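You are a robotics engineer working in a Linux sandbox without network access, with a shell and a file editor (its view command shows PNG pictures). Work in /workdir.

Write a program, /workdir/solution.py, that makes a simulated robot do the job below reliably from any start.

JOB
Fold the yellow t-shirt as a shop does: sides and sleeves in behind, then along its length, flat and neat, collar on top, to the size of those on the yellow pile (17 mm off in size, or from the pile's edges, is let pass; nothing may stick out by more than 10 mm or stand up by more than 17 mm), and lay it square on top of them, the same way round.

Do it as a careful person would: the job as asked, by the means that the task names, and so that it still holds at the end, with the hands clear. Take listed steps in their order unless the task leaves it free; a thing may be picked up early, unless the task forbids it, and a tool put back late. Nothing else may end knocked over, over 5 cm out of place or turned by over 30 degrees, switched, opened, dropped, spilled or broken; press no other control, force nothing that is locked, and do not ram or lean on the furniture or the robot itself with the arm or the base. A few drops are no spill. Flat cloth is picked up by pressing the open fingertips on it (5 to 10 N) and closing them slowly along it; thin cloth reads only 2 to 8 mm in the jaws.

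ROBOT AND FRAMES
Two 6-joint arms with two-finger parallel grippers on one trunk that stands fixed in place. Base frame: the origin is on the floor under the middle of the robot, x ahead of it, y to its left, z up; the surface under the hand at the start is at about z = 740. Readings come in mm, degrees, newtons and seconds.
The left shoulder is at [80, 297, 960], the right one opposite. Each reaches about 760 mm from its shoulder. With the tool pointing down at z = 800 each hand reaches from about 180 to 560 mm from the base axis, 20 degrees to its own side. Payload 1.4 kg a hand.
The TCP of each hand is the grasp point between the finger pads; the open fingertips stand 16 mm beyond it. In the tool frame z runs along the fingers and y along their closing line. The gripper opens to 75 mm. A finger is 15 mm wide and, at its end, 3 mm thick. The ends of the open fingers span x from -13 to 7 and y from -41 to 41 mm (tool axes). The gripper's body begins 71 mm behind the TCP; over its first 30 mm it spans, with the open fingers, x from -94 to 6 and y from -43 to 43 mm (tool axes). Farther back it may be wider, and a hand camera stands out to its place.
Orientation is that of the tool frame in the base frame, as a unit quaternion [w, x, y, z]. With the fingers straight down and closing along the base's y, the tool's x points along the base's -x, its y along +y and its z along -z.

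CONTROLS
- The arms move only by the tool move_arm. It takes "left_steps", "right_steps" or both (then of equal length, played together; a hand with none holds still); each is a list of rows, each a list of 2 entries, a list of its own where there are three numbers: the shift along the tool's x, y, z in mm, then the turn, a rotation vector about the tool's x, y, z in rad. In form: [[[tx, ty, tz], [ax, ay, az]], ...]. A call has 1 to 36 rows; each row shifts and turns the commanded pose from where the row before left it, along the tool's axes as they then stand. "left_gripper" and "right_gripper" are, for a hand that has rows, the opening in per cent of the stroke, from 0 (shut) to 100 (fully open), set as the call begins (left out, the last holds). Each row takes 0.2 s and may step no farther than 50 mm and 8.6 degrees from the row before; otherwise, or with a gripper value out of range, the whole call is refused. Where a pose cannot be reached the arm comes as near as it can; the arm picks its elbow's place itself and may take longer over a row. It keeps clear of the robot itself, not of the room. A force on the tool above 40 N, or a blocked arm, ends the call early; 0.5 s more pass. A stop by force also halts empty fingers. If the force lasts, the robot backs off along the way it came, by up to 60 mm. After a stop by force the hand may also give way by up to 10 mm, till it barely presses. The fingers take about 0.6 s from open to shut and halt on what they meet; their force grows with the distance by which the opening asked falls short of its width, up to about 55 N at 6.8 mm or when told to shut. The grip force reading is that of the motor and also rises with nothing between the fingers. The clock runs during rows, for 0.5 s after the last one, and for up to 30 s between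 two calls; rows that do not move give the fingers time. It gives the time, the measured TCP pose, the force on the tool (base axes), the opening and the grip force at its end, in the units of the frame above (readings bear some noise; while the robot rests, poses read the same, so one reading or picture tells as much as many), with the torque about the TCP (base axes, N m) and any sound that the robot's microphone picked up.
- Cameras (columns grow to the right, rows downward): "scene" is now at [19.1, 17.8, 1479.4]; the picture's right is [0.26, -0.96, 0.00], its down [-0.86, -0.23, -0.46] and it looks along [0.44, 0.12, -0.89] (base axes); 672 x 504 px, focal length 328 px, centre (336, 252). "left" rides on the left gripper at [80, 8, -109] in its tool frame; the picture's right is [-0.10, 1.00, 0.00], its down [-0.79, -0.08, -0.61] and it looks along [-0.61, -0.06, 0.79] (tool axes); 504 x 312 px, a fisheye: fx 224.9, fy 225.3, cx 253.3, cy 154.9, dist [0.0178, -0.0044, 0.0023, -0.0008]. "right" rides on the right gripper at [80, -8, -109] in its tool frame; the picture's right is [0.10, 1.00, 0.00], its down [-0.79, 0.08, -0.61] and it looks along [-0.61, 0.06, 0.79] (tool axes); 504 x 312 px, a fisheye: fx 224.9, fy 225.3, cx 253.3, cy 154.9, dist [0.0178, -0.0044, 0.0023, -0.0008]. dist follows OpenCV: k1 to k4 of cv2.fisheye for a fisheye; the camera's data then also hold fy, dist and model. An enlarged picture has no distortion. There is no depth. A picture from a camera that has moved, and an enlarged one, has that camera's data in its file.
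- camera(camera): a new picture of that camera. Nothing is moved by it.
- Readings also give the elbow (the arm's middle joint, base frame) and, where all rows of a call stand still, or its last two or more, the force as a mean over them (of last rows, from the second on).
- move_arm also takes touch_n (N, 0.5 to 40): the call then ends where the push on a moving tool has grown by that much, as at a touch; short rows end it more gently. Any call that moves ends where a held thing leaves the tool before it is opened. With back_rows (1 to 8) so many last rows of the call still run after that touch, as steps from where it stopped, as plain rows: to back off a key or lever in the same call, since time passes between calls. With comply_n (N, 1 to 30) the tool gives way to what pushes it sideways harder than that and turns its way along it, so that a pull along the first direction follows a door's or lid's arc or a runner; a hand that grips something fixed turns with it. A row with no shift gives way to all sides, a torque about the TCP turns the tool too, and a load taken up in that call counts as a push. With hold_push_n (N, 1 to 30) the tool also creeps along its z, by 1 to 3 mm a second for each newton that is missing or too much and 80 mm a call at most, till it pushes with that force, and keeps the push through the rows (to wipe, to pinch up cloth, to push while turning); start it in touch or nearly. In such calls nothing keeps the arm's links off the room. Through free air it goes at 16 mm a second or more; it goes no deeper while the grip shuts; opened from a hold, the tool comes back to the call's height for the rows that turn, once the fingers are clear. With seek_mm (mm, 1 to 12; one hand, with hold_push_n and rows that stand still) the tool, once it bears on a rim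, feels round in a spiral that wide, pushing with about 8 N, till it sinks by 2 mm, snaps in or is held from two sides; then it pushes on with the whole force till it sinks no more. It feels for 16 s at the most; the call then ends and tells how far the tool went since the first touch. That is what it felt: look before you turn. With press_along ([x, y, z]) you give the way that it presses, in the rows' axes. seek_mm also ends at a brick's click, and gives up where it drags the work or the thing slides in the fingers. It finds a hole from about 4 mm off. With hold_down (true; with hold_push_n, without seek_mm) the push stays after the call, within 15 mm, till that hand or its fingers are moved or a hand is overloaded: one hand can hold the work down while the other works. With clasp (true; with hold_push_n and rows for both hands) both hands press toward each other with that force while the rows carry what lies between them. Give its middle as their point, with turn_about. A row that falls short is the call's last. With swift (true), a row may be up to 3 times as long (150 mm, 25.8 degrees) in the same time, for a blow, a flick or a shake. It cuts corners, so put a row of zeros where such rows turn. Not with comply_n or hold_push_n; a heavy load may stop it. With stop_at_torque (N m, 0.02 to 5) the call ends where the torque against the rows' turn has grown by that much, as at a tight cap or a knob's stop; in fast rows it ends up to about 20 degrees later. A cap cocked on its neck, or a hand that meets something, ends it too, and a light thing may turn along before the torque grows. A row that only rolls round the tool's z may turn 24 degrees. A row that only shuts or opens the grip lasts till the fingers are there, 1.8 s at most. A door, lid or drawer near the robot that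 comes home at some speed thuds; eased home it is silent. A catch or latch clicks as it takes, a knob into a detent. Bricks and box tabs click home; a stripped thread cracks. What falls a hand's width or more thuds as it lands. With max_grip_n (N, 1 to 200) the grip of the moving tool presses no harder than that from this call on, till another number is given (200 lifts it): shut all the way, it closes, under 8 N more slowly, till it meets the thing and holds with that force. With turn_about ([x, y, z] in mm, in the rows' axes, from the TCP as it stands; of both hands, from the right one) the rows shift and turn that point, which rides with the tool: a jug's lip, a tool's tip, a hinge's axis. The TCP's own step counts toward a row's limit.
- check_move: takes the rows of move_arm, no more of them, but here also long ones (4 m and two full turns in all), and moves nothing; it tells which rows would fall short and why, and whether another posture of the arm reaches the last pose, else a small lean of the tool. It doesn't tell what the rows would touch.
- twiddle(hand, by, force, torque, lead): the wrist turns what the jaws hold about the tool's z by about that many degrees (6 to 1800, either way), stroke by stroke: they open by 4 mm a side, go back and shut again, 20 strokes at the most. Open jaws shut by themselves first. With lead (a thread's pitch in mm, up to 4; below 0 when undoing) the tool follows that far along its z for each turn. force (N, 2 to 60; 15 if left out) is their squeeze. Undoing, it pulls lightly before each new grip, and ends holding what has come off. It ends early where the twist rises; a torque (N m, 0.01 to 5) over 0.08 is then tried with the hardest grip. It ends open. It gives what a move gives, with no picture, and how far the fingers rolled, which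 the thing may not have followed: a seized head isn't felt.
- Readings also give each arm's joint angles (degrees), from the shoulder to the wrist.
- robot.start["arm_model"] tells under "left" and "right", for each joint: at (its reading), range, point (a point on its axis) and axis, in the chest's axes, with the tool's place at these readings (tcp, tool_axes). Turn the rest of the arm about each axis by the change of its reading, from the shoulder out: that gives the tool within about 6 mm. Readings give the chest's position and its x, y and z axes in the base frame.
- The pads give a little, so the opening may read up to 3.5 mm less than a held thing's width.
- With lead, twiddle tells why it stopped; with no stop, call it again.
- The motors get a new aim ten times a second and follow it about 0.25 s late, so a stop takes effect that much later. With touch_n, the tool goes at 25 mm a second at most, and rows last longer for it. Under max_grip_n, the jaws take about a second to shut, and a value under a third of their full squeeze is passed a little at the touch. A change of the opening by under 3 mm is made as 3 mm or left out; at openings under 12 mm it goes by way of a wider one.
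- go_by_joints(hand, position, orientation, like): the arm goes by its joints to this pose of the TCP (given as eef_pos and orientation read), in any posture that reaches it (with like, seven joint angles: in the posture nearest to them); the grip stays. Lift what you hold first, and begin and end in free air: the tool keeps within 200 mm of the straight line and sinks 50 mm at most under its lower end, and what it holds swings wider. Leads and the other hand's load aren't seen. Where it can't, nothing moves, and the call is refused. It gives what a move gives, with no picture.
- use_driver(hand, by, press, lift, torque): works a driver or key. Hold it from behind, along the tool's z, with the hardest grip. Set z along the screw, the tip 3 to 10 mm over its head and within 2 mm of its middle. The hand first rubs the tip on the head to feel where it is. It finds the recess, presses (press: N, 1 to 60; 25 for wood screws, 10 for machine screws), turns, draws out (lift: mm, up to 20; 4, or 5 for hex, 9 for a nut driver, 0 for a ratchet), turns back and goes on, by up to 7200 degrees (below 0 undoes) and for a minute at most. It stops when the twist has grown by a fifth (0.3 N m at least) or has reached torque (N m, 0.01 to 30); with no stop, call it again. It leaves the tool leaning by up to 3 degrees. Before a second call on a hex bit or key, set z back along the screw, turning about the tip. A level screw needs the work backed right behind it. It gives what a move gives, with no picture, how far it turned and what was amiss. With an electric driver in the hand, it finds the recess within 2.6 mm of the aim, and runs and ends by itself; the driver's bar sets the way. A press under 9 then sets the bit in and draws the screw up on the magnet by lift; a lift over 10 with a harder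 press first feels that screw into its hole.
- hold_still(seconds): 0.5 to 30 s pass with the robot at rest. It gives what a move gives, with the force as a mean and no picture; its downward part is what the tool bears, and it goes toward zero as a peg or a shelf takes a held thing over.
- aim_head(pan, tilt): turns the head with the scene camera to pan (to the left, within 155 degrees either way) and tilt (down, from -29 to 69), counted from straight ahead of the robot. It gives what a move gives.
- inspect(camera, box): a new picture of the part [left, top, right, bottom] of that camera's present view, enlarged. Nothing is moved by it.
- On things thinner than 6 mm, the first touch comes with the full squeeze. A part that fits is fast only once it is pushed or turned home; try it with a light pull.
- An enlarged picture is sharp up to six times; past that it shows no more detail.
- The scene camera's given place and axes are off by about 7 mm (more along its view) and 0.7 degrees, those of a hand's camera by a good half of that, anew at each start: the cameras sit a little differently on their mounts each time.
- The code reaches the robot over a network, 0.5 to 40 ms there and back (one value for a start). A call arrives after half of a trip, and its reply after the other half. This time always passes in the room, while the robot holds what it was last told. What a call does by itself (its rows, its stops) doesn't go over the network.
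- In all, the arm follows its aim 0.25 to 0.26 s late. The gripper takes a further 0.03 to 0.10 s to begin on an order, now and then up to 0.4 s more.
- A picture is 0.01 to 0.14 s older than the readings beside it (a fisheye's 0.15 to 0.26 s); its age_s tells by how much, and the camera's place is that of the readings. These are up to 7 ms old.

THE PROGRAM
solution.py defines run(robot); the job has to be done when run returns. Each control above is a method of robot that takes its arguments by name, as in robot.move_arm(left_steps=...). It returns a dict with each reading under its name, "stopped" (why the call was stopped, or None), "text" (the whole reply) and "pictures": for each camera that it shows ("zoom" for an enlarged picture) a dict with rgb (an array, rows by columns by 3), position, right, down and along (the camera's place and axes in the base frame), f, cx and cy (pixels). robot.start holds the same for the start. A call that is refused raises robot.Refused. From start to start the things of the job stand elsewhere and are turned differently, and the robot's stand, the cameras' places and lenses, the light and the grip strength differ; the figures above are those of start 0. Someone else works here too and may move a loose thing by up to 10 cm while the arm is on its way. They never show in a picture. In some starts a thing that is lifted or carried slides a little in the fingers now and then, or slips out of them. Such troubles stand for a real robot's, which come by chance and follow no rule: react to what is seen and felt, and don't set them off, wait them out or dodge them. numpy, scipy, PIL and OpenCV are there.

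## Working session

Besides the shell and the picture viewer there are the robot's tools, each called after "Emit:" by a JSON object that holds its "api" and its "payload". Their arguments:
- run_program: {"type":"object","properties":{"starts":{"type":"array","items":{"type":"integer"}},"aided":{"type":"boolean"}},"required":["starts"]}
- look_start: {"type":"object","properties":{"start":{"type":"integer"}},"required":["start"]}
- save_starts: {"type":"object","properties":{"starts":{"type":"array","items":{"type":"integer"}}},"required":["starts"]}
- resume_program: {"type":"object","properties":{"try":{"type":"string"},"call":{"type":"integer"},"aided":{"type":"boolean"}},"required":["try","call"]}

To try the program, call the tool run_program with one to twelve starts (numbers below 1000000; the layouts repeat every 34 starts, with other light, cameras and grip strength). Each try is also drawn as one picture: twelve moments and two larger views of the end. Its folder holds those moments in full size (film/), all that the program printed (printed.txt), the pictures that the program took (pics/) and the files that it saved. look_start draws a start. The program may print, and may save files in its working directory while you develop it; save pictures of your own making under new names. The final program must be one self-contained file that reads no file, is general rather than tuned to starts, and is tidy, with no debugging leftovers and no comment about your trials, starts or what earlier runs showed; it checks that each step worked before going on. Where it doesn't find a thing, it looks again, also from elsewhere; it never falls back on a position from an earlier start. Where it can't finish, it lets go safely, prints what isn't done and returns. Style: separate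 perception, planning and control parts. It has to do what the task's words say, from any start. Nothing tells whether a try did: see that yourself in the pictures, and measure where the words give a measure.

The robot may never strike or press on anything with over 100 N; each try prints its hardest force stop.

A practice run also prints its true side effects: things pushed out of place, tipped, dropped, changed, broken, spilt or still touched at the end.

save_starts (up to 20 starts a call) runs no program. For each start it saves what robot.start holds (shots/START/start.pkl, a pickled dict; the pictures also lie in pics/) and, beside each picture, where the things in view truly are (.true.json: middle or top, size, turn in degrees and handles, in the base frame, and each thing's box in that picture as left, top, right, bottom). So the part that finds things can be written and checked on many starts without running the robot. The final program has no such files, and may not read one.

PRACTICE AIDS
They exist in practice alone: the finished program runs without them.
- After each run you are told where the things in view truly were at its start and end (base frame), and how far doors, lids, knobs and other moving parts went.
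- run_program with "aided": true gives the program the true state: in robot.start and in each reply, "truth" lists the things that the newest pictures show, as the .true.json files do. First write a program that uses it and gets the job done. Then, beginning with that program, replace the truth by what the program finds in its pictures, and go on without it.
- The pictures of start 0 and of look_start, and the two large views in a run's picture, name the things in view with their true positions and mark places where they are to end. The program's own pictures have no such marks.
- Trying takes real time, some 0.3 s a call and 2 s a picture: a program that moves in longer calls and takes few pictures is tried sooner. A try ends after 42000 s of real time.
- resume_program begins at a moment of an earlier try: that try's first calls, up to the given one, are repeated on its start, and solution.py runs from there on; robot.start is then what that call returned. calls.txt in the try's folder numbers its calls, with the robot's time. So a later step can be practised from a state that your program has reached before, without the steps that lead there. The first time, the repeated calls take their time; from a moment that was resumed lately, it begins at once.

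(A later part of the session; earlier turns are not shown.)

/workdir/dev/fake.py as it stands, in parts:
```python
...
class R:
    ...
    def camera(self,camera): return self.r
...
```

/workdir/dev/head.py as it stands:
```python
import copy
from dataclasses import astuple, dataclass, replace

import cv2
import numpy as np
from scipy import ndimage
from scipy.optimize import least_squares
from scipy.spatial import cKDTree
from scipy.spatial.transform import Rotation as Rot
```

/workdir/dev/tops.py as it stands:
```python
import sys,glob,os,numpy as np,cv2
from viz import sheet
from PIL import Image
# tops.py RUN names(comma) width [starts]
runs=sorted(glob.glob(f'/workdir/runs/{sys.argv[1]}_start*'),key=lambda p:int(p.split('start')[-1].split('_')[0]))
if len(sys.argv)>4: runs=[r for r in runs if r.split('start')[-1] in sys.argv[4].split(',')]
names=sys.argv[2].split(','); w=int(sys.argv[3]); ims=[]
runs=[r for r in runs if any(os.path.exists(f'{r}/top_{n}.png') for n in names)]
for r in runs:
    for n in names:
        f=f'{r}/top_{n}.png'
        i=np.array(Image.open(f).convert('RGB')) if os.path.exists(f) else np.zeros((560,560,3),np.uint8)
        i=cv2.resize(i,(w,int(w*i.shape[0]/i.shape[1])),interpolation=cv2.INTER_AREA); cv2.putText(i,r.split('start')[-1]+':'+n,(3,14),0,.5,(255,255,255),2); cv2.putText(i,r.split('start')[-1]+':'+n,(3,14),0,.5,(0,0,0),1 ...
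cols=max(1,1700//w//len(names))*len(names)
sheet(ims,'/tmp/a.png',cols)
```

```bash
cd /workdir/dev; cat ctl.py; cat kin.py
```

```text
# ---------------------------------------------------------------- control

FRICTION = np.radians([0.33, 1.0, 1.15, 1.85, 1.2, 1.5])     # how far each joint trails its command
FINGER_POINT = np.array([5.5, 2.5, 16.0])                     # the finger's point as the hand camera sees it, jaws shut
ROW_MM, ROW_RAD = 48.0, np.radians(8.3)
STROKE = 75.0


class Arm:
    """One arm: what it was told, what it reads, and what the pictures say about its true place."""

    def __init__(self, start, hand):
        self.hand, self.chain = hand, Chain(start, hand)
        # joint offsets (6), base shift (2), camera shift (3) and turn (3) on its mount
        self.errors = np.zeros(14)
        self.doubt = np.diag(np.r_[np.radians([0.9, 1.5, 1.5, 2.2, 1.6, 2.3]), 6, 6, 4, 4, 5, [0.006] * 3] ** 2)
        self.seen_at = None
        self.read(start)
        self.command, self.lead, self.goal = self.pose, np.zeros(6), self.chain.goal(self.q, 0.0)

    def read(self, reply):
        self.joints = np.radians(np.array(reply[self.hand + "_joint angles"])[Chain.JOINTS])
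        self.pose = np.array(reply[self.hand + "_eef_pos"]), quaternion_matrix(reply[self.hand + "_orientation"])
        self.force = np.array(reply[self.hand + "_contact_force"])
        self.opening = reply[self.hand + "_opening"]

    @property
    def q(self):
        """The joints as they truly stand."""
        return self.joints + self.errors[:6]

    @property
    def tip(self):
        return self.chain.tip(self.q)

    def friction(self, q):
        """The friction grows at the shoulder with the reach."""
        reach = np.linalg.norm((self.chain.tip(q) - self.chain.points[0])[:2])
        return FRICTION * np.r_[1, 1 + 0.0027 * max(reach - 200, 0), 1 + 0.0004 * max(reach - 200, 0), 1, 1, 1]

    def commands(self, postures):
        """Poses to command so that the joints, for all their friction, pass through these true postures."""
        now, lead, poses, told = self.q, self.lead, [], []
        for q in postures:
            way, band = q - now, self.friction(q)
            moves = np.abs(way) > np.radians(0.13)
            keeps = (lead * way > 0) & (np.abs(lead) > 0.6 * band) & (np.abs(lead) < 1.6 * band) & (len(postures) <= 4)
            lead = np.where(moves & ~keeps, np.sign(way) * band, lead)
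            now = np.where(moves, q, now)
            told.append(now - self.errors[:6] + lead)
            poses.append(self.chain.forward(told[-1])[:2])
        return poses, told

    def halted(self):
        """A stop has made the measured pose the commanded one."""
        self.command, self.lead = self.pose, np.zeros(6)
        self.goal = replace(self.chain.goal(self.q, self.goal.heading), slack=self.goal.slack)

    def _camera_at(self, camera, errors):
        """The hand camera's true pose if the arm had these errors."""
        read_tcp, read_tool, _, _ = self.chain.forward(self.joints)
        tcp, tool, _, _ = self.chain.forward(self.joints + errors[:6], np.r_[errors[6:8], 0])
        true = copy.copy(camera)
        true.position = tcp + tool @ (read_tool.T @ (camera.position - read_tcp) + errors[8:11])
        true.axes = tool @ Rot.from_rotvec(errors[11:]).as_matrix() @ read_tool.T @ camera.axes
        return true

    def true_camera(self, camera):
        return self._camera_at(camera, self.errors)

    def _slopes(self, measure):
        steps = np.diag(np.sqrt(np.diag(self.doubt)) * 0.01)
        here = measure(self.errors)
        return here, np.array([(measure(self.errors + s) - here) / s.sum() for s in steps]).T

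    def _accept(self, errors, doubt):
        self.errors, self.doubt = errors, (doubt + doubt.T) / 2
        self.chain.shift, self.chain.offsets = np.r_[errors[6:8], 0], errors[:6]

    def learn_fingers(self, camera):
        """Where the camera sits on its mount, from where it sees the empty fingers' points."""
        for side in (-1, 1):
            point = (FINGER_POINT + (0, self.opening / 2, 0)) * (1, side, 1)

            def pixel(errors):
                tcp, tool, _, _ = self.chain.forward(self.joints + errors[:6], np.r_[errors[6:8], 0])
                return self._camera_at(camera, errors).project(tcp + tool @ point)

            expected, slopes = self._slopes(pixel)
            seen = fingertip_pixel(camera, expected)
            spread = slopes @ self.doubt @ slopes.T + 1.5 ** 2 * np.eye(2)
            if seen is not None and (seen - expected) @ np.linalg.solve(spread, seen - expected) < 14:
                gain = self.doubt @ slopes.T @ np.linalg.inv(spread)
                self._accept(self.errors + gain @ (seen - expected), self.doubt - gain @ slopes @ self.doubt)

    def learn_touch(self, z):
        """The fingertips rest on something at height z."""
        def height(errors):
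            return self.chain.tip(self.joints + errors[:6])[2:]

        expected, slopes = self._slopes(height)
        spread = slopes @ self.doubt @ slopes.T + 1.5 ** 2
        gain = self.doubt @ slopes.T / spread
        note(f"  {self.hand} touch: off {expected[0] - z:.1f} sd {np.sqrt(spread[0, 0]):.1f}")
        self._accept(self.errors + gain @ (z - expected), self.doubt - gain @ slopes @ self.doubt)

    def learn_place(self, camera, grid, field, z=CLOTH_Z):
        """Where the arm truly is, from cloth edges that the scene camera has mapped. False if they don't match."""
        if self.seen_at is not None:
            moved = min(np.abs(self.joints - self.seen_at).max() / 0.4, 1.0)
            self.doubt[:6, :6] += np.eye(6) * np.radians(0.08 + 0.25 * moved) ** 2
        self.seen_at = self.joints
        pivot, true = self.tip, self.true_camera(camera)

        def move(errors):
            other = self._camera_at(camera, errors)
            turn = other.axes @ true.axes.T
            return np.r_[other.position - pivot - turn @ (true.position - pivot), Rot.from_matrix(turn).as_rotvec()]

        _, slopes = self._slopes(move)
        prior = slopes @ self.doubt @ slopes.T
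        change, posterior, share, count = register(true, grid, field, prior, pivot, z)
        surprise = change @ np.linalg.solve(prior, change)
        note(f"  {self.hand} sees: change {change[:3].round(1)} {np.degrees(change[3:]).round(1)} share {share:.2f} n {count} surprise {surprise:.0f}")
        if share < 0.45 or count < 80 or surprise > 70:
            return False
        gain = self.doubt @ slopes.T @ np.linalg.inv(prior)
        self._accept(self.errors + gain @ change, self.doubt - gain @ (prior - posterior) @ gain.T)
        return True


class Motion:
    """Moves both arms together along planned postures."""

    def __init__(self, robot):
        self.robot = robot
        self.arms = {hand: Arm(robot.start, hand) for hand in HANDS}
        self.chains = {hand: arm.chain for hand, arm in self.arms.items()}
        self.stopped, self.fell_short = None, False

    def _read(self, reply):
        for arm in self.arms.values():
            arm.read(reply)
        self.reply = reply

    def _call(self, rows, opening=None, **options):
        for hand in rows:
            options[hand + "_steps"] = rows[hand]
            if opening is not None:
                options[hand + "_gripper"] = 100 * opening / STROKE
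        self._read(self.robot.move_arm(**options))
        self.stopped = self.reply["stopped"]
        if self.stopped:
            note(f"  STOP {self.stopped}")
            for hand in rows:
                self.arms[hand].halted()

    def _find_command(self, hands):
        """After a row fell short the commanded pose is unknown; a stop at the slightest push makes it the measured one."""
        for way in (1, -1, 1):
            self._call({hand: [[(self.arms[hand].pose[1].T @ UP * way * 6).tolist(), [0, 0, 0]]] * 3 for hand in hands},
                       touch_n=0.5)
            if self.stopped:
                return
        for hand in hands:
            self.arms[hand].halted()

    def follow(self, postures, opening=None, rest=0):
        """Play lists of true postures, one a row; opening is in mm. Gives the reason if it ended early."""
        count = max(len(way) for way in postures.values()) + rest
        plans = {hand: self.arms[hand].commands(list(way) + [way[-1]] * (count - len(way))) for hand, way in postures.items()}
        rows, last = [], {hand: self.arms[hand].command for hand in plans}
        for i in range(count):
            steps = {hand: (poses[i][0] - last[hand][0], Rot.from_matrix(last[hand][1].T @ poses[i][1]).as_rotvec())
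                     for hand, (poses, _) in plans.items()}
            parts = int(max(max(np.linalg.norm(s) / ROW_MM, np.linalg.norm(t) / ROW_RAD) for s, t in steps.values())) + 1
            for _ in range(parts):
                row = {}
                for hand, (shift, turn) in steps.items():
                    place, tool = last[hand]
                    last[hand] = place + shift / parts, tool @ Rot.from_rotvec(turn / parts).as_matrix()
                    row[hand] = [(tool.T @ shift / parts).tolist(), (turn / parts).tolist()], last[hand], plans[hand][1][i]
                rows.append(row)
        for first in range(0, len(rows), 36):
            chunk = rows[first:first + 36]
            self._call({hand: [row[hand][0] for row in chunk] for hand in plans}, opening)
            reason = self.stopped or next((text for key, text in self.reply.items() if "hand out of reach" in key), None)
            self.fell_short = bool(reason and not self.stopped)
            if reason:
                if self.fell_short:
                    note(f"  SHORT {[k[:5] for k in self.reply if 'out of reach' in k]} {reason}")
                    self._find_command(plans)
                return reason
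            for hand in plans:
                _, self.arms[hand].command, told = chunk[-1][hand]
                self.arms[hand].lead = told - self.arms[hand].joints
        return None

    def postures(self):
        return {hand: arm.q for hand, arm in self.arms.items()}

    def glide(self, route, step=25.0, opening=None, rest=0):
        """Move the fingertips through a list of {hand: goal}, in straight lines of `step` mm a row."""
        rows, starts = [], {hand: self.arms[hand].goal for hand in route[0]}
        for ends in route:
            length = max(max(np.linalg.norm(ends[h].tip - starts[h].tip) / step,
                             np.abs(np.subtract(astuple(ends[h])[1:4], astuple(starts[h])[1:4])).max() / 6) for h in ends)
            count = max(1, int(np.ceil(length - 0.05)))
            rows += [{h: starts[h].toward(ends[h], i / count) for h in ends} for i in range(1, count + 1)]
            starts = ends
        for caution in range(3):
            postures, now, worst = {hand: [] for hand in starts}, self.postures(), (0,)
            for chain in self.chains.values():
                chain.caution = caution
            for row in rows:
                now, miss, gap = solve_both(self.chains, row, now)
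                for hand in row:
                    postures[hand].append(now[hand])
                if miss > worst[0]: worst = (miss, gap, " ".join(f"{h[0]} {row[h].tip.round()} q {np.degrees(now[h]).round()}" for h in row))
            if worst[0] > 15: note("  hard goal miss %.0f gap %.0f %s" % worst)
            for hand, goal in starts.items():
                self.arms[hand].goal = goal
            reason = self.follow(postures, opening, rest)
            if not (reason and self.fell_short):
                break
            rows = rows[np.argmin([sum(np.linalg.norm(g.tip - self.arms[h].tip) for h, g in row.items()) for row in rows]):]
        for chain in self.chains.values():
            chain.caution = 0
        return reason

    def clearance(self, postures):
        """The least gap between the two arms in these postures."""
        return ball_gaps(*(arm.chain.balls(postures.get(hand, arm.q)) for hand, arm in self.arms.items())).min()

    def travel(self, goals, opening=None):
        """Swing to the goals together, or one arm after the other where that keeps them farther apart."""
        ends, _, _ = solve_both(self.chains, goals, {h: q for h, q in self.postures().items() if h not in goals})

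        def gap(order):
            at, least = {}, 40.0
            for hands in order:
                for share in np.linspace(0.1, 1, 10):
                    at.update({h: self.arms[h].q + share * (ends[h] - self.arms[h].q) for h in hands})
                    least = min(least, self.clearance(at))
            return least - 5 * len(order)

        order = max([[tuple(goals)]] + ([[("left",), ("right",)], [("right",), ("left",)]] if len(goals) > 1 else []), key=gap)
        if gap(order) < 25: note(f"  travel {order} gap {gap(order):.0f}")
        for hands in order:
            reason = self.swing({hand: ends[hand] for hand in hands}, opening)
            if reason:
                return reason
            for hand in hands:
                self.arms[hand].goal = goals[hand]
        return None

    def swing(self, ends, opening=None, clear=850.0):
        """Go by the joints to these postures, with the empty fingertips kept high on the way."""
        count = 2
        for hand, end in ends.items():
            arm = self.arms[hand]
            poses = [arm.chain.forward(q)[:2] for q in np.linspace(arm.q, end, 9)]
            count = max(count, *(8 * max(np.linalg.norm(b[0] - a[0]) / 40, Rot.from_matrix(a[1].T @ b[1]).magnitude() / 0.125)
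                                 for a, b in zip(poses, poses[1:])))
        count, postures = int(np.ceil(count)), {}
        for hand, end in ends.items():
            arm, way = self.arms[hand], []
            heights = arm.tip[2], arm.chain.tip(end)[2]
            for i, q in enumerate(np.linspace(arm.q, end, count + 1)[1:-1], 1):
                goal = arm.chain.goal(q, 0.0)
                height = min(clear, heights[0] + 25 * i, heights[1] + 25 * (count - i))
                way.append(arm.chain.solve(goal.but(UP * max(height - goal.tip[2], 0), slack=0.3), q)[0])
            postures[hand] = way + [end]
        return self.follow(postures, opening)

    def grip(self, hands, opening, **options):
        """Set the jaws and leave the arms as they are."""
        self._call({hand: [[[0, 0, 0], [0, 0, 0]]] for hand in hands}, opening, **options)
        return self.stopped

# ---------------------------------------------------------------- kinematics

HANDS = ("left", "right")
OTHER = {"left": "right", "right": "left"}
UP = np.array([0.0, 0.0, 1.0])
TIP = np.array([-2.0, 0.0, 16.0])          # middle of the fingers' ends, tool axes
TIP_HALF_WIDTH = 8.0
PLATE = np.array([[-120.0, -415.0, 820.0], [163.0, 415.0, 882.0]])      # the slab that carries the arms
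JOINT_LIMITS = np.radians([[-130, 130], [-60, 105], [34, 152], [-81, 81], [12, 168], [-112, 112]])
# Balls (link, x, y, z, radius) that hold an arm: upper arm, forearm, wrist and hand, each in its own axes.
ARM_BALLS = np.array([[0, 0, 0, 0, 50], [0, 65, 0, 2, 44], [0, 132, 0, 0, 50], [0, 201, 0, 0, 48], [0, 280, 0, 2, 60],
                      [1, 61, 0, 26, 46], [1, 31, 0, 58, 85], [1, 115, 0, 10, 40], [1, 162, 0, 0, 30],
                      [1, 211, 0, 18, 42], [1, 250, 0, -22, 39], [2, 14, 0, -2, 49], [2, 96, 0, 24, 35],
                      [3, 85, 0, -118, 18], [3, 40, 0, -115, 10], [3, -85, 53, -64, 15], [3, -85, -53, -64, 15],
                      [3, -46, 0, -159, 32], [3, -44, 0, -100, 35], [3, -15, 45, -48, 15], [3, -15, -45, -48, 15],
                      [3, -3, 30, 0, 10], [3, -3, -30, 0, 10]])
ARM_GAP = 38.0
# Balls (x, y, z, radius; tool axes) round the camera, the gripper's body and the wrist.
HAND_BALLS = np.array([[80, 0, -109, 27], [40, 0, -115, 12], [-88, 37, -80, 10], [-88, -37, -80, 10],
                       [0, 37, -80, 10], [0, -37, -80, 10], [-44, 0, -140, 45], [-44, 0, -205, 52],
                       [-3, 25, 0, 24], [-3, -25, 0, 24]], float)


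def turn_matrix(axis, angle):
    return cv2.Rodrigues(np.asarray(axis, float) * angle)[0]


def quaternion_matrix(q):
    return Rot.from_quat([q[1], q[2], q[3], q[0]]).as_matrix()


def cross(a, b):
    return a[..., [1, 2, 0]] * b[..., [2, 0, 1]] - a[..., [2, 0, 1]] * b[..., [1, 2, 0]]


def ball_gaps(a, b):
    return np.linalg.norm(a[:, None] - b[None], axis=2) - ARM_BALLS[:, 4, None] - ARM_BALLS[:, 4]


@dataclass
class Goal:
    """Where the fingertips are to be, and how the hand should stand (degrees).

    The jaws close across the heading. Lean points the fingers along the heading, tilt points them to its left.
    Slack 0 holds tilt and heading fast, slack 1 lets them yield to the reach; the lean always yields.
    """
    tip: np.ndarray
    heading: float
    lean: float = 0.0
    tilt: float = 0.0
    slack: float = 0.0
    floor: float = TABLE_Z

    def toward(self, other, share):
        return Goal(*(a + (b - a) * share for a, b in zip(astuple(self), astuple(other))))

    def but(self, shift=(0, 0, 0), **changes):
        return replace(self, tip=self.tip + np.asarray(shift, float), **changes)


class Chain:
    """One arm's joints and links."""

    JOINTS = [0, 1, 3, 4, 5, 6]

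    def __init__(self, start, hand):
        model = start["arm_model"][hand]
        chest_axes, chest = np.array(start["chest axes"]), np.array(start["chest position"])
        self.zero = np.radians(np.array(model["at"])[self.JOINTS])
        self.points = np.array(model["point"])[self.JOINTS] @ chest_axes + chest
        axes = np.array(model["axis"])[self.JOINTS] @ chest_axes
        self.axes = axes / np.linalg.norm(axes, axis=1, keepdims=True)
        self.tcp = np.array(start[hand + "_eef_pos"], float)
        self.tool = quaternion_matrix(start[hand + "_orientation"])
        self.shift, self.offsets = np.zeros(3), np.zeros(6)
        self.side = 1 if hand == "left" else -1
        self.caution = 0            # raised to keep farther from the joints' ends and from the other arm

    def forward(self, q, shift=0.0):
        """TCP, tool axes, and a point on and the axis of each joint."""
        turn, place, points, axes = np.eye(3), np.zeros(3) + shift, [], []
        for axis, point, angle in zip(self.axes, self.points, q - self.zero):
            points.append(turn @ point + place)
            axes.append(turn @ axis)
            turn = turn @ turn_matrix(axis, angle)
            place = points[-1] - turn @ point
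        return turn @ self.tcp + place, turn @ self.tool, np.array(points), np.array(axes)

    def tip(self, q):
        tcp, tool, _, _ = self.forward(q, self.shift)
        return tcp + tool @ TIP - UP * TIP_HALF_WIDTH * abs(tool[2, 0])

    def goal(self, q, near_heading):
        """The goal that this posture fulfils."""
        tool = self.forward(q)[1]
        heading = np.degrees(np.arctan2(-tool[0, 1], tool[1, 1]))
        heading = near_heading + (heading - near_heading + 180) % 360 - 180
        return Goal(self.tip(q), heading, np.degrees(np.arctan2(-tool[2, 0], -tool[2, 2])),
                    np.degrees(np.arcsin(tool[2, 1])))

    def balls(self, q):
        """Centres of the ARM_BALLS, as the robot itself reckons them."""
        tcp, tool, points, axes = self.forward(q - self.offsets)
        along = np.diff(points[1:5], axis=0)
        along /= np.linalg.norm(along, axis=1, keepdims=True)
        frames = np.r_[np.stack([along, np.tile(axes[1], (3, 1)), cross(along, axes[1])], -1), [tool]]
        link = ARM_BALLS[:, 0]
        return np.r_[points[1:4], [tcp]][link] + np.einsum("kij,kj->ki", frames[link], ARM_BALLS[:, 1:4])

    def _errors(self, q, goal, other):
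        """Weighted misses of the goal, of the joint limits and of the clearances, and their slopes."""
        tcp, tool, points, axes = self.forward(q, self.shift)
        ahead, left = np.r_[direction(goal.heading), 0], np.r_[direction(goal.heading + 90), 0]
        end = tcp + tool @ TIP
        misses = [(end - UP * TIP_HALF_WIDTH * abs(tool[2, 0]) - goal.tip) / 0.3]
        slopes = [cross(axes, end - points).T / 0.3]
        tilt, lean = np.radians(goal.tilt), np.radians(goal.lean)
        upright = UP * np.cos(tilt) - left * np.sin(tilt)
        beside = ahead * np.cos(lean) + upright * np.sin(lean)
        for axis, normal, give in ((tool[:, 1], upright, 0.7 + 14 * goal.slack), (tool[:, 1], ahead, 3 + 12 * goal.slack),
                                   (tool[:, 2], beside, 15)):
            misses.append([axis @ normal / np.radians(give)])
            slopes.append([cross(axes, axis) @ normal / np.radians(give)])
        beyond = q - self.offsets - np.clip(q - self.offsets, *(JOINT_LIMITS + self.caution * np.radians([3, -3])).T)
        misses.append(beyond / 0.005)
        slopes.append(np.diag(beyond != 0) / 0.005)
        centres = tcp + HAND_BALLS[:, :3] @ tool.T
        off_plate = centres - np.clip(centres, *PLATE)
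        off_plate[~off_plate.any(1)] = (1e-3, 0, 0)
        span = np.linalg.norm(off_plate, axis=1)
        for centre, (_, _, z, radius), offset, gap in zip(centres, HAND_BALLS, off_plate, span):
            over_floor = centre[2] - goal.floor - radius - 10 if z < 0 else 0.0
            for room, way in ((over_floor, UP), (gap - radius - 20, offset / gap)):
                if room < 0:
                    misses.append([room])
                    slopes.append([cross(axes, centre - points) @ way])
        if other is not None:
            own = self.balls(q)
            gaps = ball_gaps(own, other) - 12 * self.caution
            for i in np.nonzero(gaps.min(1) < ARM_GAP)[0]:
                way = own[i] - other[gaps[i].argmin()]
                moving = np.arange(6) < (2, 3, 4, 6)[ARM_BALLS[i, 0]]
                misses.append([(gaps[i].min() - ARM_GAP) / 2])
                slopes.append([cross(axes, own[i] - points) @ way / np.linalg.norm(way) * moving / 2])
        return np.concatenate(misses), np.vstack(slopes)

    def guess(self, goal):
        """A rough posture for the goal."""
        base = self.points[0]
        toward = bearing(goal.tip - base)
        roll = (goal.heading - toward + 180) % 360 - 180
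        return np.radians([toward * np.sign(self.axes[0, 2]), 35, 95, 40, 90, np.clip(roll, -105, 105) * self.side])

    def solve(self, goal, q=None, other=None):
        """The posture that best meets the goal clear of the other arm's balls, and its miss (under 10 is good)."""
        q = self.guess(goal) if q is None else q
        misses, slopes = self._errors(q, goal, other)
        damping = 30.0
        for _ in range(60):
            step = -np.linalg.solve(slopes.T @ slopes + damping * np.eye(6), slopes.T @ misses)
            step *= min(1.0, 0.15 / (np.abs(step).max() + 1e-12))
            q = q + step
            misses, slopes = self._errors(q, goal, other)
            if np.abs(step).max() < 3e-4:
                break
            damping *= 1.12
        return q, float(misses @ misses)


def solve_both(chains, goals, postures):
    """Postures for the hands that have goals, clear of each other; the worst miss; and the gap between the arms."""
    postures, misses = dict(postures), {}
    for hand, goal in goals.items():
        postures[hand], misses[hand] = chains[hand].solve(goal, postures.get(hand))
    for _ in range(4):
        balls = {hand: chains[hand].balls(postures[hand]) for hand in HANDS}
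        gap = ball_gaps(*balls.values()).min()
        if gap - 12 * chains["left"].caution > ARM_GAP - 4:
            break
        for hand, goal in goals.items():
            free = postures[hand]
            best, misses[hand] = chains[hand].solve(goal, free, balls[OTHER[hand]])
            postures[hand] = best if len(goals) == 1 or _ > 0 or hand != next(iter(goals)) else (best + free) / 2
            balls[hand] = chains[hand].balls(postures[hand])
    return postures, max(misses.values()), float(ball_gaps(*balls.values()).min())
```

```bash
cd /workdir/dev; python3 tops.py 013 2,3 200; python3 -c "
from PIL import Image; print(Image.open('/tmp/a.png').size)"; cp /tmp/a.png /tmp/b.png;  python3 tops.py 011 2,3 200
```

```text
(1600, 1092)
```

View /tmp/b.png

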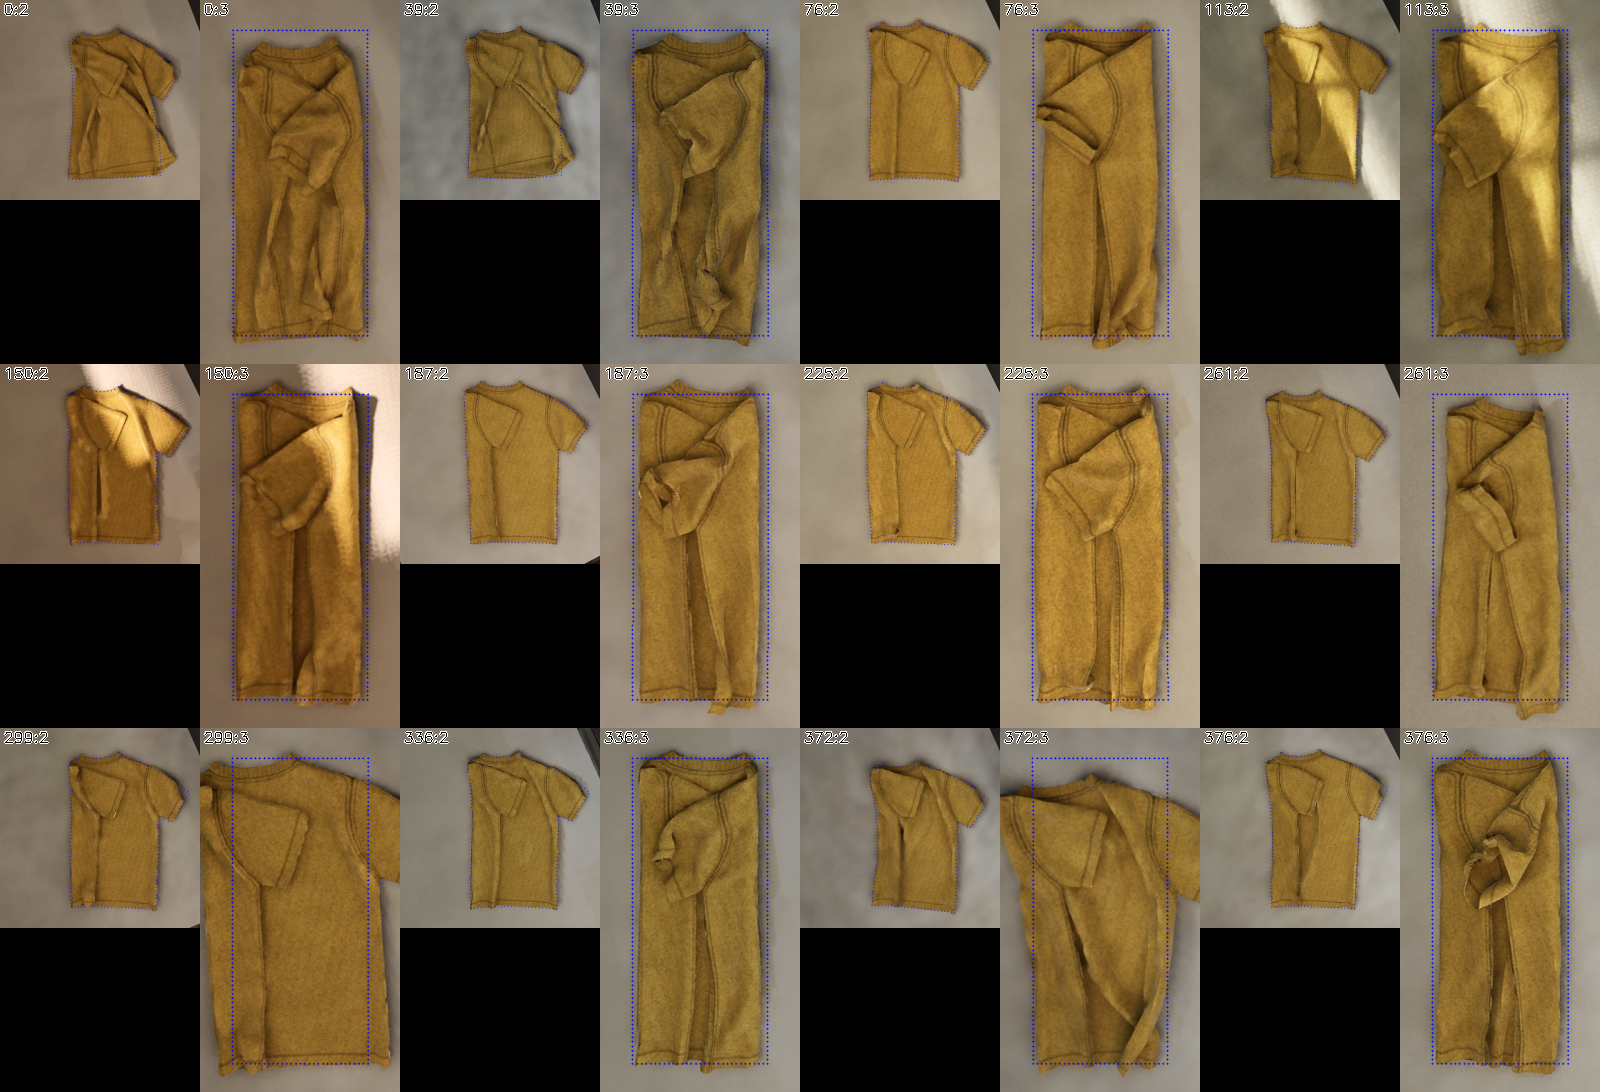

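View /tmp/a.png

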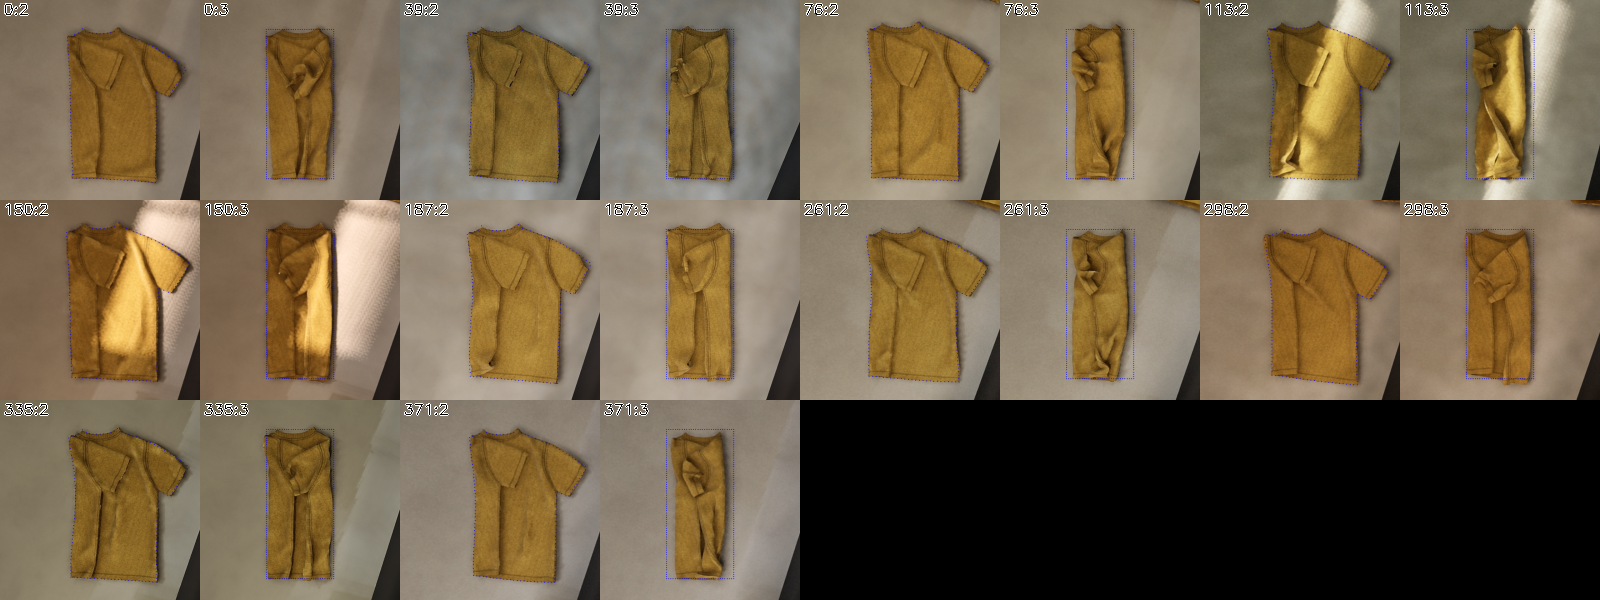

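```bash
cd /workdir; cat > solution.py <<'E'
import time, os
def run(robot):
    t0=time.time()
    for i in range(8): robot.camera(camera="scene")
    print("wall", round(t0%10000), round(time.time()%10000), os.getcwd(), sorted(robot.start.keys()))
E
head -12 runs/013_start76/calls.txt | cut -c1-150; ls runs/013_start76; cat dev/fake.py; cat /tmp/fk.sh; cat dev/t22.py
```

```text
1 1.5 s aim_head
2 5.9 s move_arm
3 5.9 s camera
4 7.5 s move_arm
5 7.6 s inspect
6 15.1 s move_arm
7 15.2 s camera
8 15.2 s camera
9 16.6 s move_arm
10 18.2 s move_arm
11 20.0 s move_arm
12 25.3 s move_arm
calls.txt
film
film.png
log.txt
pics
printed.txt
solution.py
top_0.png
top_1.png
top_2.png
top_3.png
top_4.png
top_5.png
"""dry run: perfect arms, still pictures"""
import sys,os,pickle,json,numpy as np
os.makedirs('/tmp/fake_start'+sys.argv[1],exist_ok=True); os.chdir('/tmp/fake_start'+sys.argv[1]); open('log.txt','w')
exec(open('/workdir/solution.py').read())
s=int(sys.argv[1])%34
class R:
    class Refused(Exception): pass
    def __init__(self):
        self.start=pickle.load(open(f'/workdir/shots/{s}/start.pkl','rb')); self.r=dict(self.start); self.r['stopped']=None
        self.r['truth']=json.load(open(f'/workdir/shots/{s}/pics/000_scene.true.json'))['things']
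        self.C={h:Chain(self.start,h) for h in HANDS}; self.q={h:self.C[h].zero.copy() for h in HANDS}; self.cmd={h:(self.C[h].tcp,self.C[h].tool) for h in HANDS}
    def aim_head(self,**k): return self.r
    def hold_still(self,**k): return self.r
    def camera(self,camera): return self.r
    def inspect(self,camera,box): return dict(self.r,pictures={'zoom':self.r['pictures']['scene']})
    def move_arm(self,**k):
        self.n=getattr(self,"n",0)+1
        for h in HANDS:
            if h+'_steps' not in k: continue
            assert len(k[h+'_steps'])<=36
            for sh,tu in k[h+'_steps']:
                assert np.linalg.norm(sh)<=50 and np.linalg.norm(tu)<=.15
                p,T=self.cmd[h]; self.cmd[h]=p,T=p+T@sh,T@Rot.from_rotvec(tu).as_matrix()
                for _ in range(4):
                    a,A,pts,ax=self.C[h].forward(self.q[h]); Jm=np.vstack([cross(ax,a-pts).T,ax.T*100])
                    self.q[h]=self.q[h]+np.linalg.solve(Jm.T@Jm+np.eye(6),Jm.T@np.r_[p-a,100*Rot.from_matrix(T@A.T).as_rotvec()])
            a,A,_,_=self.C[h].forward(self.q[h]); d=np.degrees(self.q[h])
            self.r[h+'_joint angles']=[d[0],d[1],0,*d[2:]]; self.r[h+'_eef_pos']=a; x=Rot.from_matrix(A).as_quat(); self.r[h+'_orientation']=[x[3],*x[:3]]
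            if h+'_gripper' in k: self.r[h+'_opening']=max(k[h+'_gripper']*.75,2.5)
            n=len(k[h+'_steps'])
        self.r['t']+=n*.2+.5
        return dict(self.r)
FRICTION=FRICTION*0
Arm.learn_place=lambda *a,**k:True; Arm.learn_fingers=lambda *a,**k:None

_n=[0]; _S=Shape
class Shape:
    share=1.;strain=0.
    def __init__(self,edge,frame,outline): self.frame=frame
    def at(self,u,v): return self.frame.at(u,v)
def side_edge(view,mask,frame,side,r): u=np.arange(*r,dtype=float); return u,np.full(len(u),90.*side)
def square_up(view,mask,frame,length): _n[0]=length; return frame
def end_edge(view,mask,frame,end,r): v=np.arange(*r,dtype=float); return v,np.full(len(v),float(_n[0]) if end>0 else 0.)
def fit_box(view,mask,frame): return frame,229,189
View.blob=lambda self,near,z=None: self.grid.fill(near)>0
_r=R(); _t=_r.r['truth']; _Q=[centred(_t[1]['centre'][:2],_t[1]['yaw']+90,229) if len(_t)>1 else centred((409,-442),-17,229)]
find_pile=lambda view,other:(_Q[0],1.0)
_push=Job.push
def _p(self,Q,*a): _Q[0]=_push(self,Q,*a); return _Q[0]
Job.push=_p
Job.press=lambda self,goals,harder=0: self.m.glide([goals])
run(_r); print('t',_r.r['t'])
#!/bin/sh
cd /workdir/dev
for s in "$@"; do echo "== $s"; python3 fake.py $s 2>&1 | tail -3; grep -E "hard|heading |travel|SHORT| push |^[0-9]:|roll|pair|path|hold" /tmp/fake_start$s/log.txt | sed -E 's/^([0-9]:).*/\1/' | cut -c1-200; done
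import pickle,numpy as np,sys,os
exec(open('head.py').read()+open('per.py').read()+open('kin.py').read())
st=pickle.load(open('/workdir/shots/0/start.pkl','rb'))
ch={h:Chain(st,h) for h in HANDS}
def cands(h,xy,base,yaws,leans):
    out=[]
    for turn in (0,180):
        for yaw in yaws:
            q=None
            for lean in leans:
                g=Goal(np.r_[xy,742.],(base+turn+yaw+180)%360-180,lean)
                q,miss=ch[h].solve(g,q)
                got=ch[h].goal(q,g.heading)
                if miss<3 and abs(got.lean-lean)<3 and abs(got.heading-g.heading)<3: out.append((g.heading,yaw,lean,ch[h].balls(q)))
                else: q=None
    return out
for th in map(int,sys.argv[1].split(',')):
  for c in [(380,-20),(380,50),(410,-20),(410,50),(350,50)]:
    F=Frame(c,th); w=80
    sp={h:F.at(0,w*s) for h,s in (('left',1),('right',-1))}
    C={h:cands(h,sp[h],th,(-24,-12,0,12,24),(0,8,16,24,32,-8,-16,-24)) for h in HANDS}
    res=[]
    for a in C['left']:
        for b in C['right']:
            gap=ball_gaps(a[3],b[3]).min()
            if gap>37: res.append(((a[1]**2+b[1]**2)/15**2*.6+(a[2]**2+b[2]**2)/20**2,a[:3],b[:3],round(gap)))
    res.sort(key=lambda r:r[0])
    f=lambda rs:[(round(r[0],1),)+r[1:] for r in rs[:1]]
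    print(th,c,f(res),f([r for r in res if r[2][0]>0 and r[1][0]<0]),flush=True)
```

Emit:
{"api": "resume_program", "payload": {"try": "013_start76", "call": 2, "aided": true}}

```text
start 76: the program ran to its end; ended at 6 s after 8 calls; force stops 0; side effects: none; picture: runs/016_start76/film.png
truly, at the start (base frame, mm): yellow t-shirt middle [516.0, 96.0, 742.0], its own corners (two of the hem, then the upper outer ends) [[279.0, 254.0, 742.0], [291.0, -78.0, 742.0], [640.0, -151.0, 743.0], [621.0, 353.0, 743.0]], the middle of its top edge [719.0, 104.0, 742.0], 100% lying open; folded yellow t-shirt middle [396.0, -349.0, 771.0], turned -90.0 degrees; folded yellow t-shirt middle [406.0, -346.0, 750.0], turned -92.0 degrees
truly, at the end (base frame, mm): yellow t-shirt middle [516.0, 96.0, 742.0], its own corners (two of the hem, then the upper outer ends) [[279.0, 254.0, 742.0], [291.0, -78.0, 742.0], [640.0, -151.0, 743.0], [621.0, 353.0, 743.0]], the middle of its top edge [719.0, 104.0, 742.0], 100% lying open; folded yellow t-shirt middle [396.0, -349.0, 771.0], turned -90.0 degrees; folded yellow t-shirt middle [406.0, -346.0, 750.0], turned -92.0 degrees
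wall 4733 4740 /workdir/runs/016_start76 ['arm_model', 'chest axes', 'chest position', 'head pan, tilt', "left joints allow a turn about the tool's z of", 'left_contact_force', 'left_eef_pos', 'left_elbow', 'left_ft_torque', 'left_gripper_force', 'left_joint angles', 'left_opening', 'left_orientation', 'pictures', "right joints allow a turn about the tool's z of", 'right_contact_force', 'right_eef_pos', 'right_elbow', 'right_ft_torque', 'right_gripper_force', 'right_joint angles', 'right_opening', 'right_orientation', 'stopped', 't', 'text', 'truth']
```

Emit:
{"api": "resume_program", "payload": {"try": "013_start113", "call": 2, "aided": true}}

```text
start 113: the program ran to its end; ended at 5 s after 8 calls; force stops 0; side effects: none; picture: runs/017_start113/film.png
truly, at the start (base frame, mm): yellow t-shirt middle [481.0, 33.0, 742.0], its own corners (two of the hem, then the upper outer ends) [[203.0, 99.0, 742.0], [330.0, -209.0, 742.0], [683.0, -156.0, 743.0], [490.0, 310.0, 743.0]], the middle of its top edge [668.0, 111.0, 742.0], 100% lying open; folded yellow t-shirt middle [409.0, -442.0, 771.0], turned -107.0 degrees; folded yellow t-shirt middle [418.0, -441.0, 750.0], turned -109.0 degrees
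truly, at the end (base frame, mm): yellow t-shirt middle [481.0, 33.0, 742.0], its own corners (two of the hem, then the upper outer ends) [[203.0, 99.0, 742.0], [330.0, -209.0, 742.0], [683.0, -156.0, 743.0], [490.0, 310.0, 743.0]], the middle of its top edge [668.0, 111.0, 742.0], 100% lying open; folded yellow t-shirt middle [409.0, -442.0, 771.0], turned -107.0 degrees; folded yellow t-shirt middle [418.0, -441.0, 750.0], turned -109.0 degrees
wall 4785 4792 /workdir/runs/017_start113 ['arm_model', 'chest axes', 'chest position', 'head pan, tilt', "left joints allow a turn about the tool's z of", 'left_contact_force', 'left_eef_pos', 'left_elbow', 'left_ft_torque', 'left_gripper_force', 'left_joint angles', 'left_opening', 'left_orientation', 'pictures', "right joints allow a turn about the tool's z of", 'right_contact_force', 'right_eef_pos', 'right_elbow', 'right_ft_torque', 'right_gripper_force', 'right_joint angles', 'right_opening', 'right_orientation', 'stopped', 't', 'text', 'truth']
```

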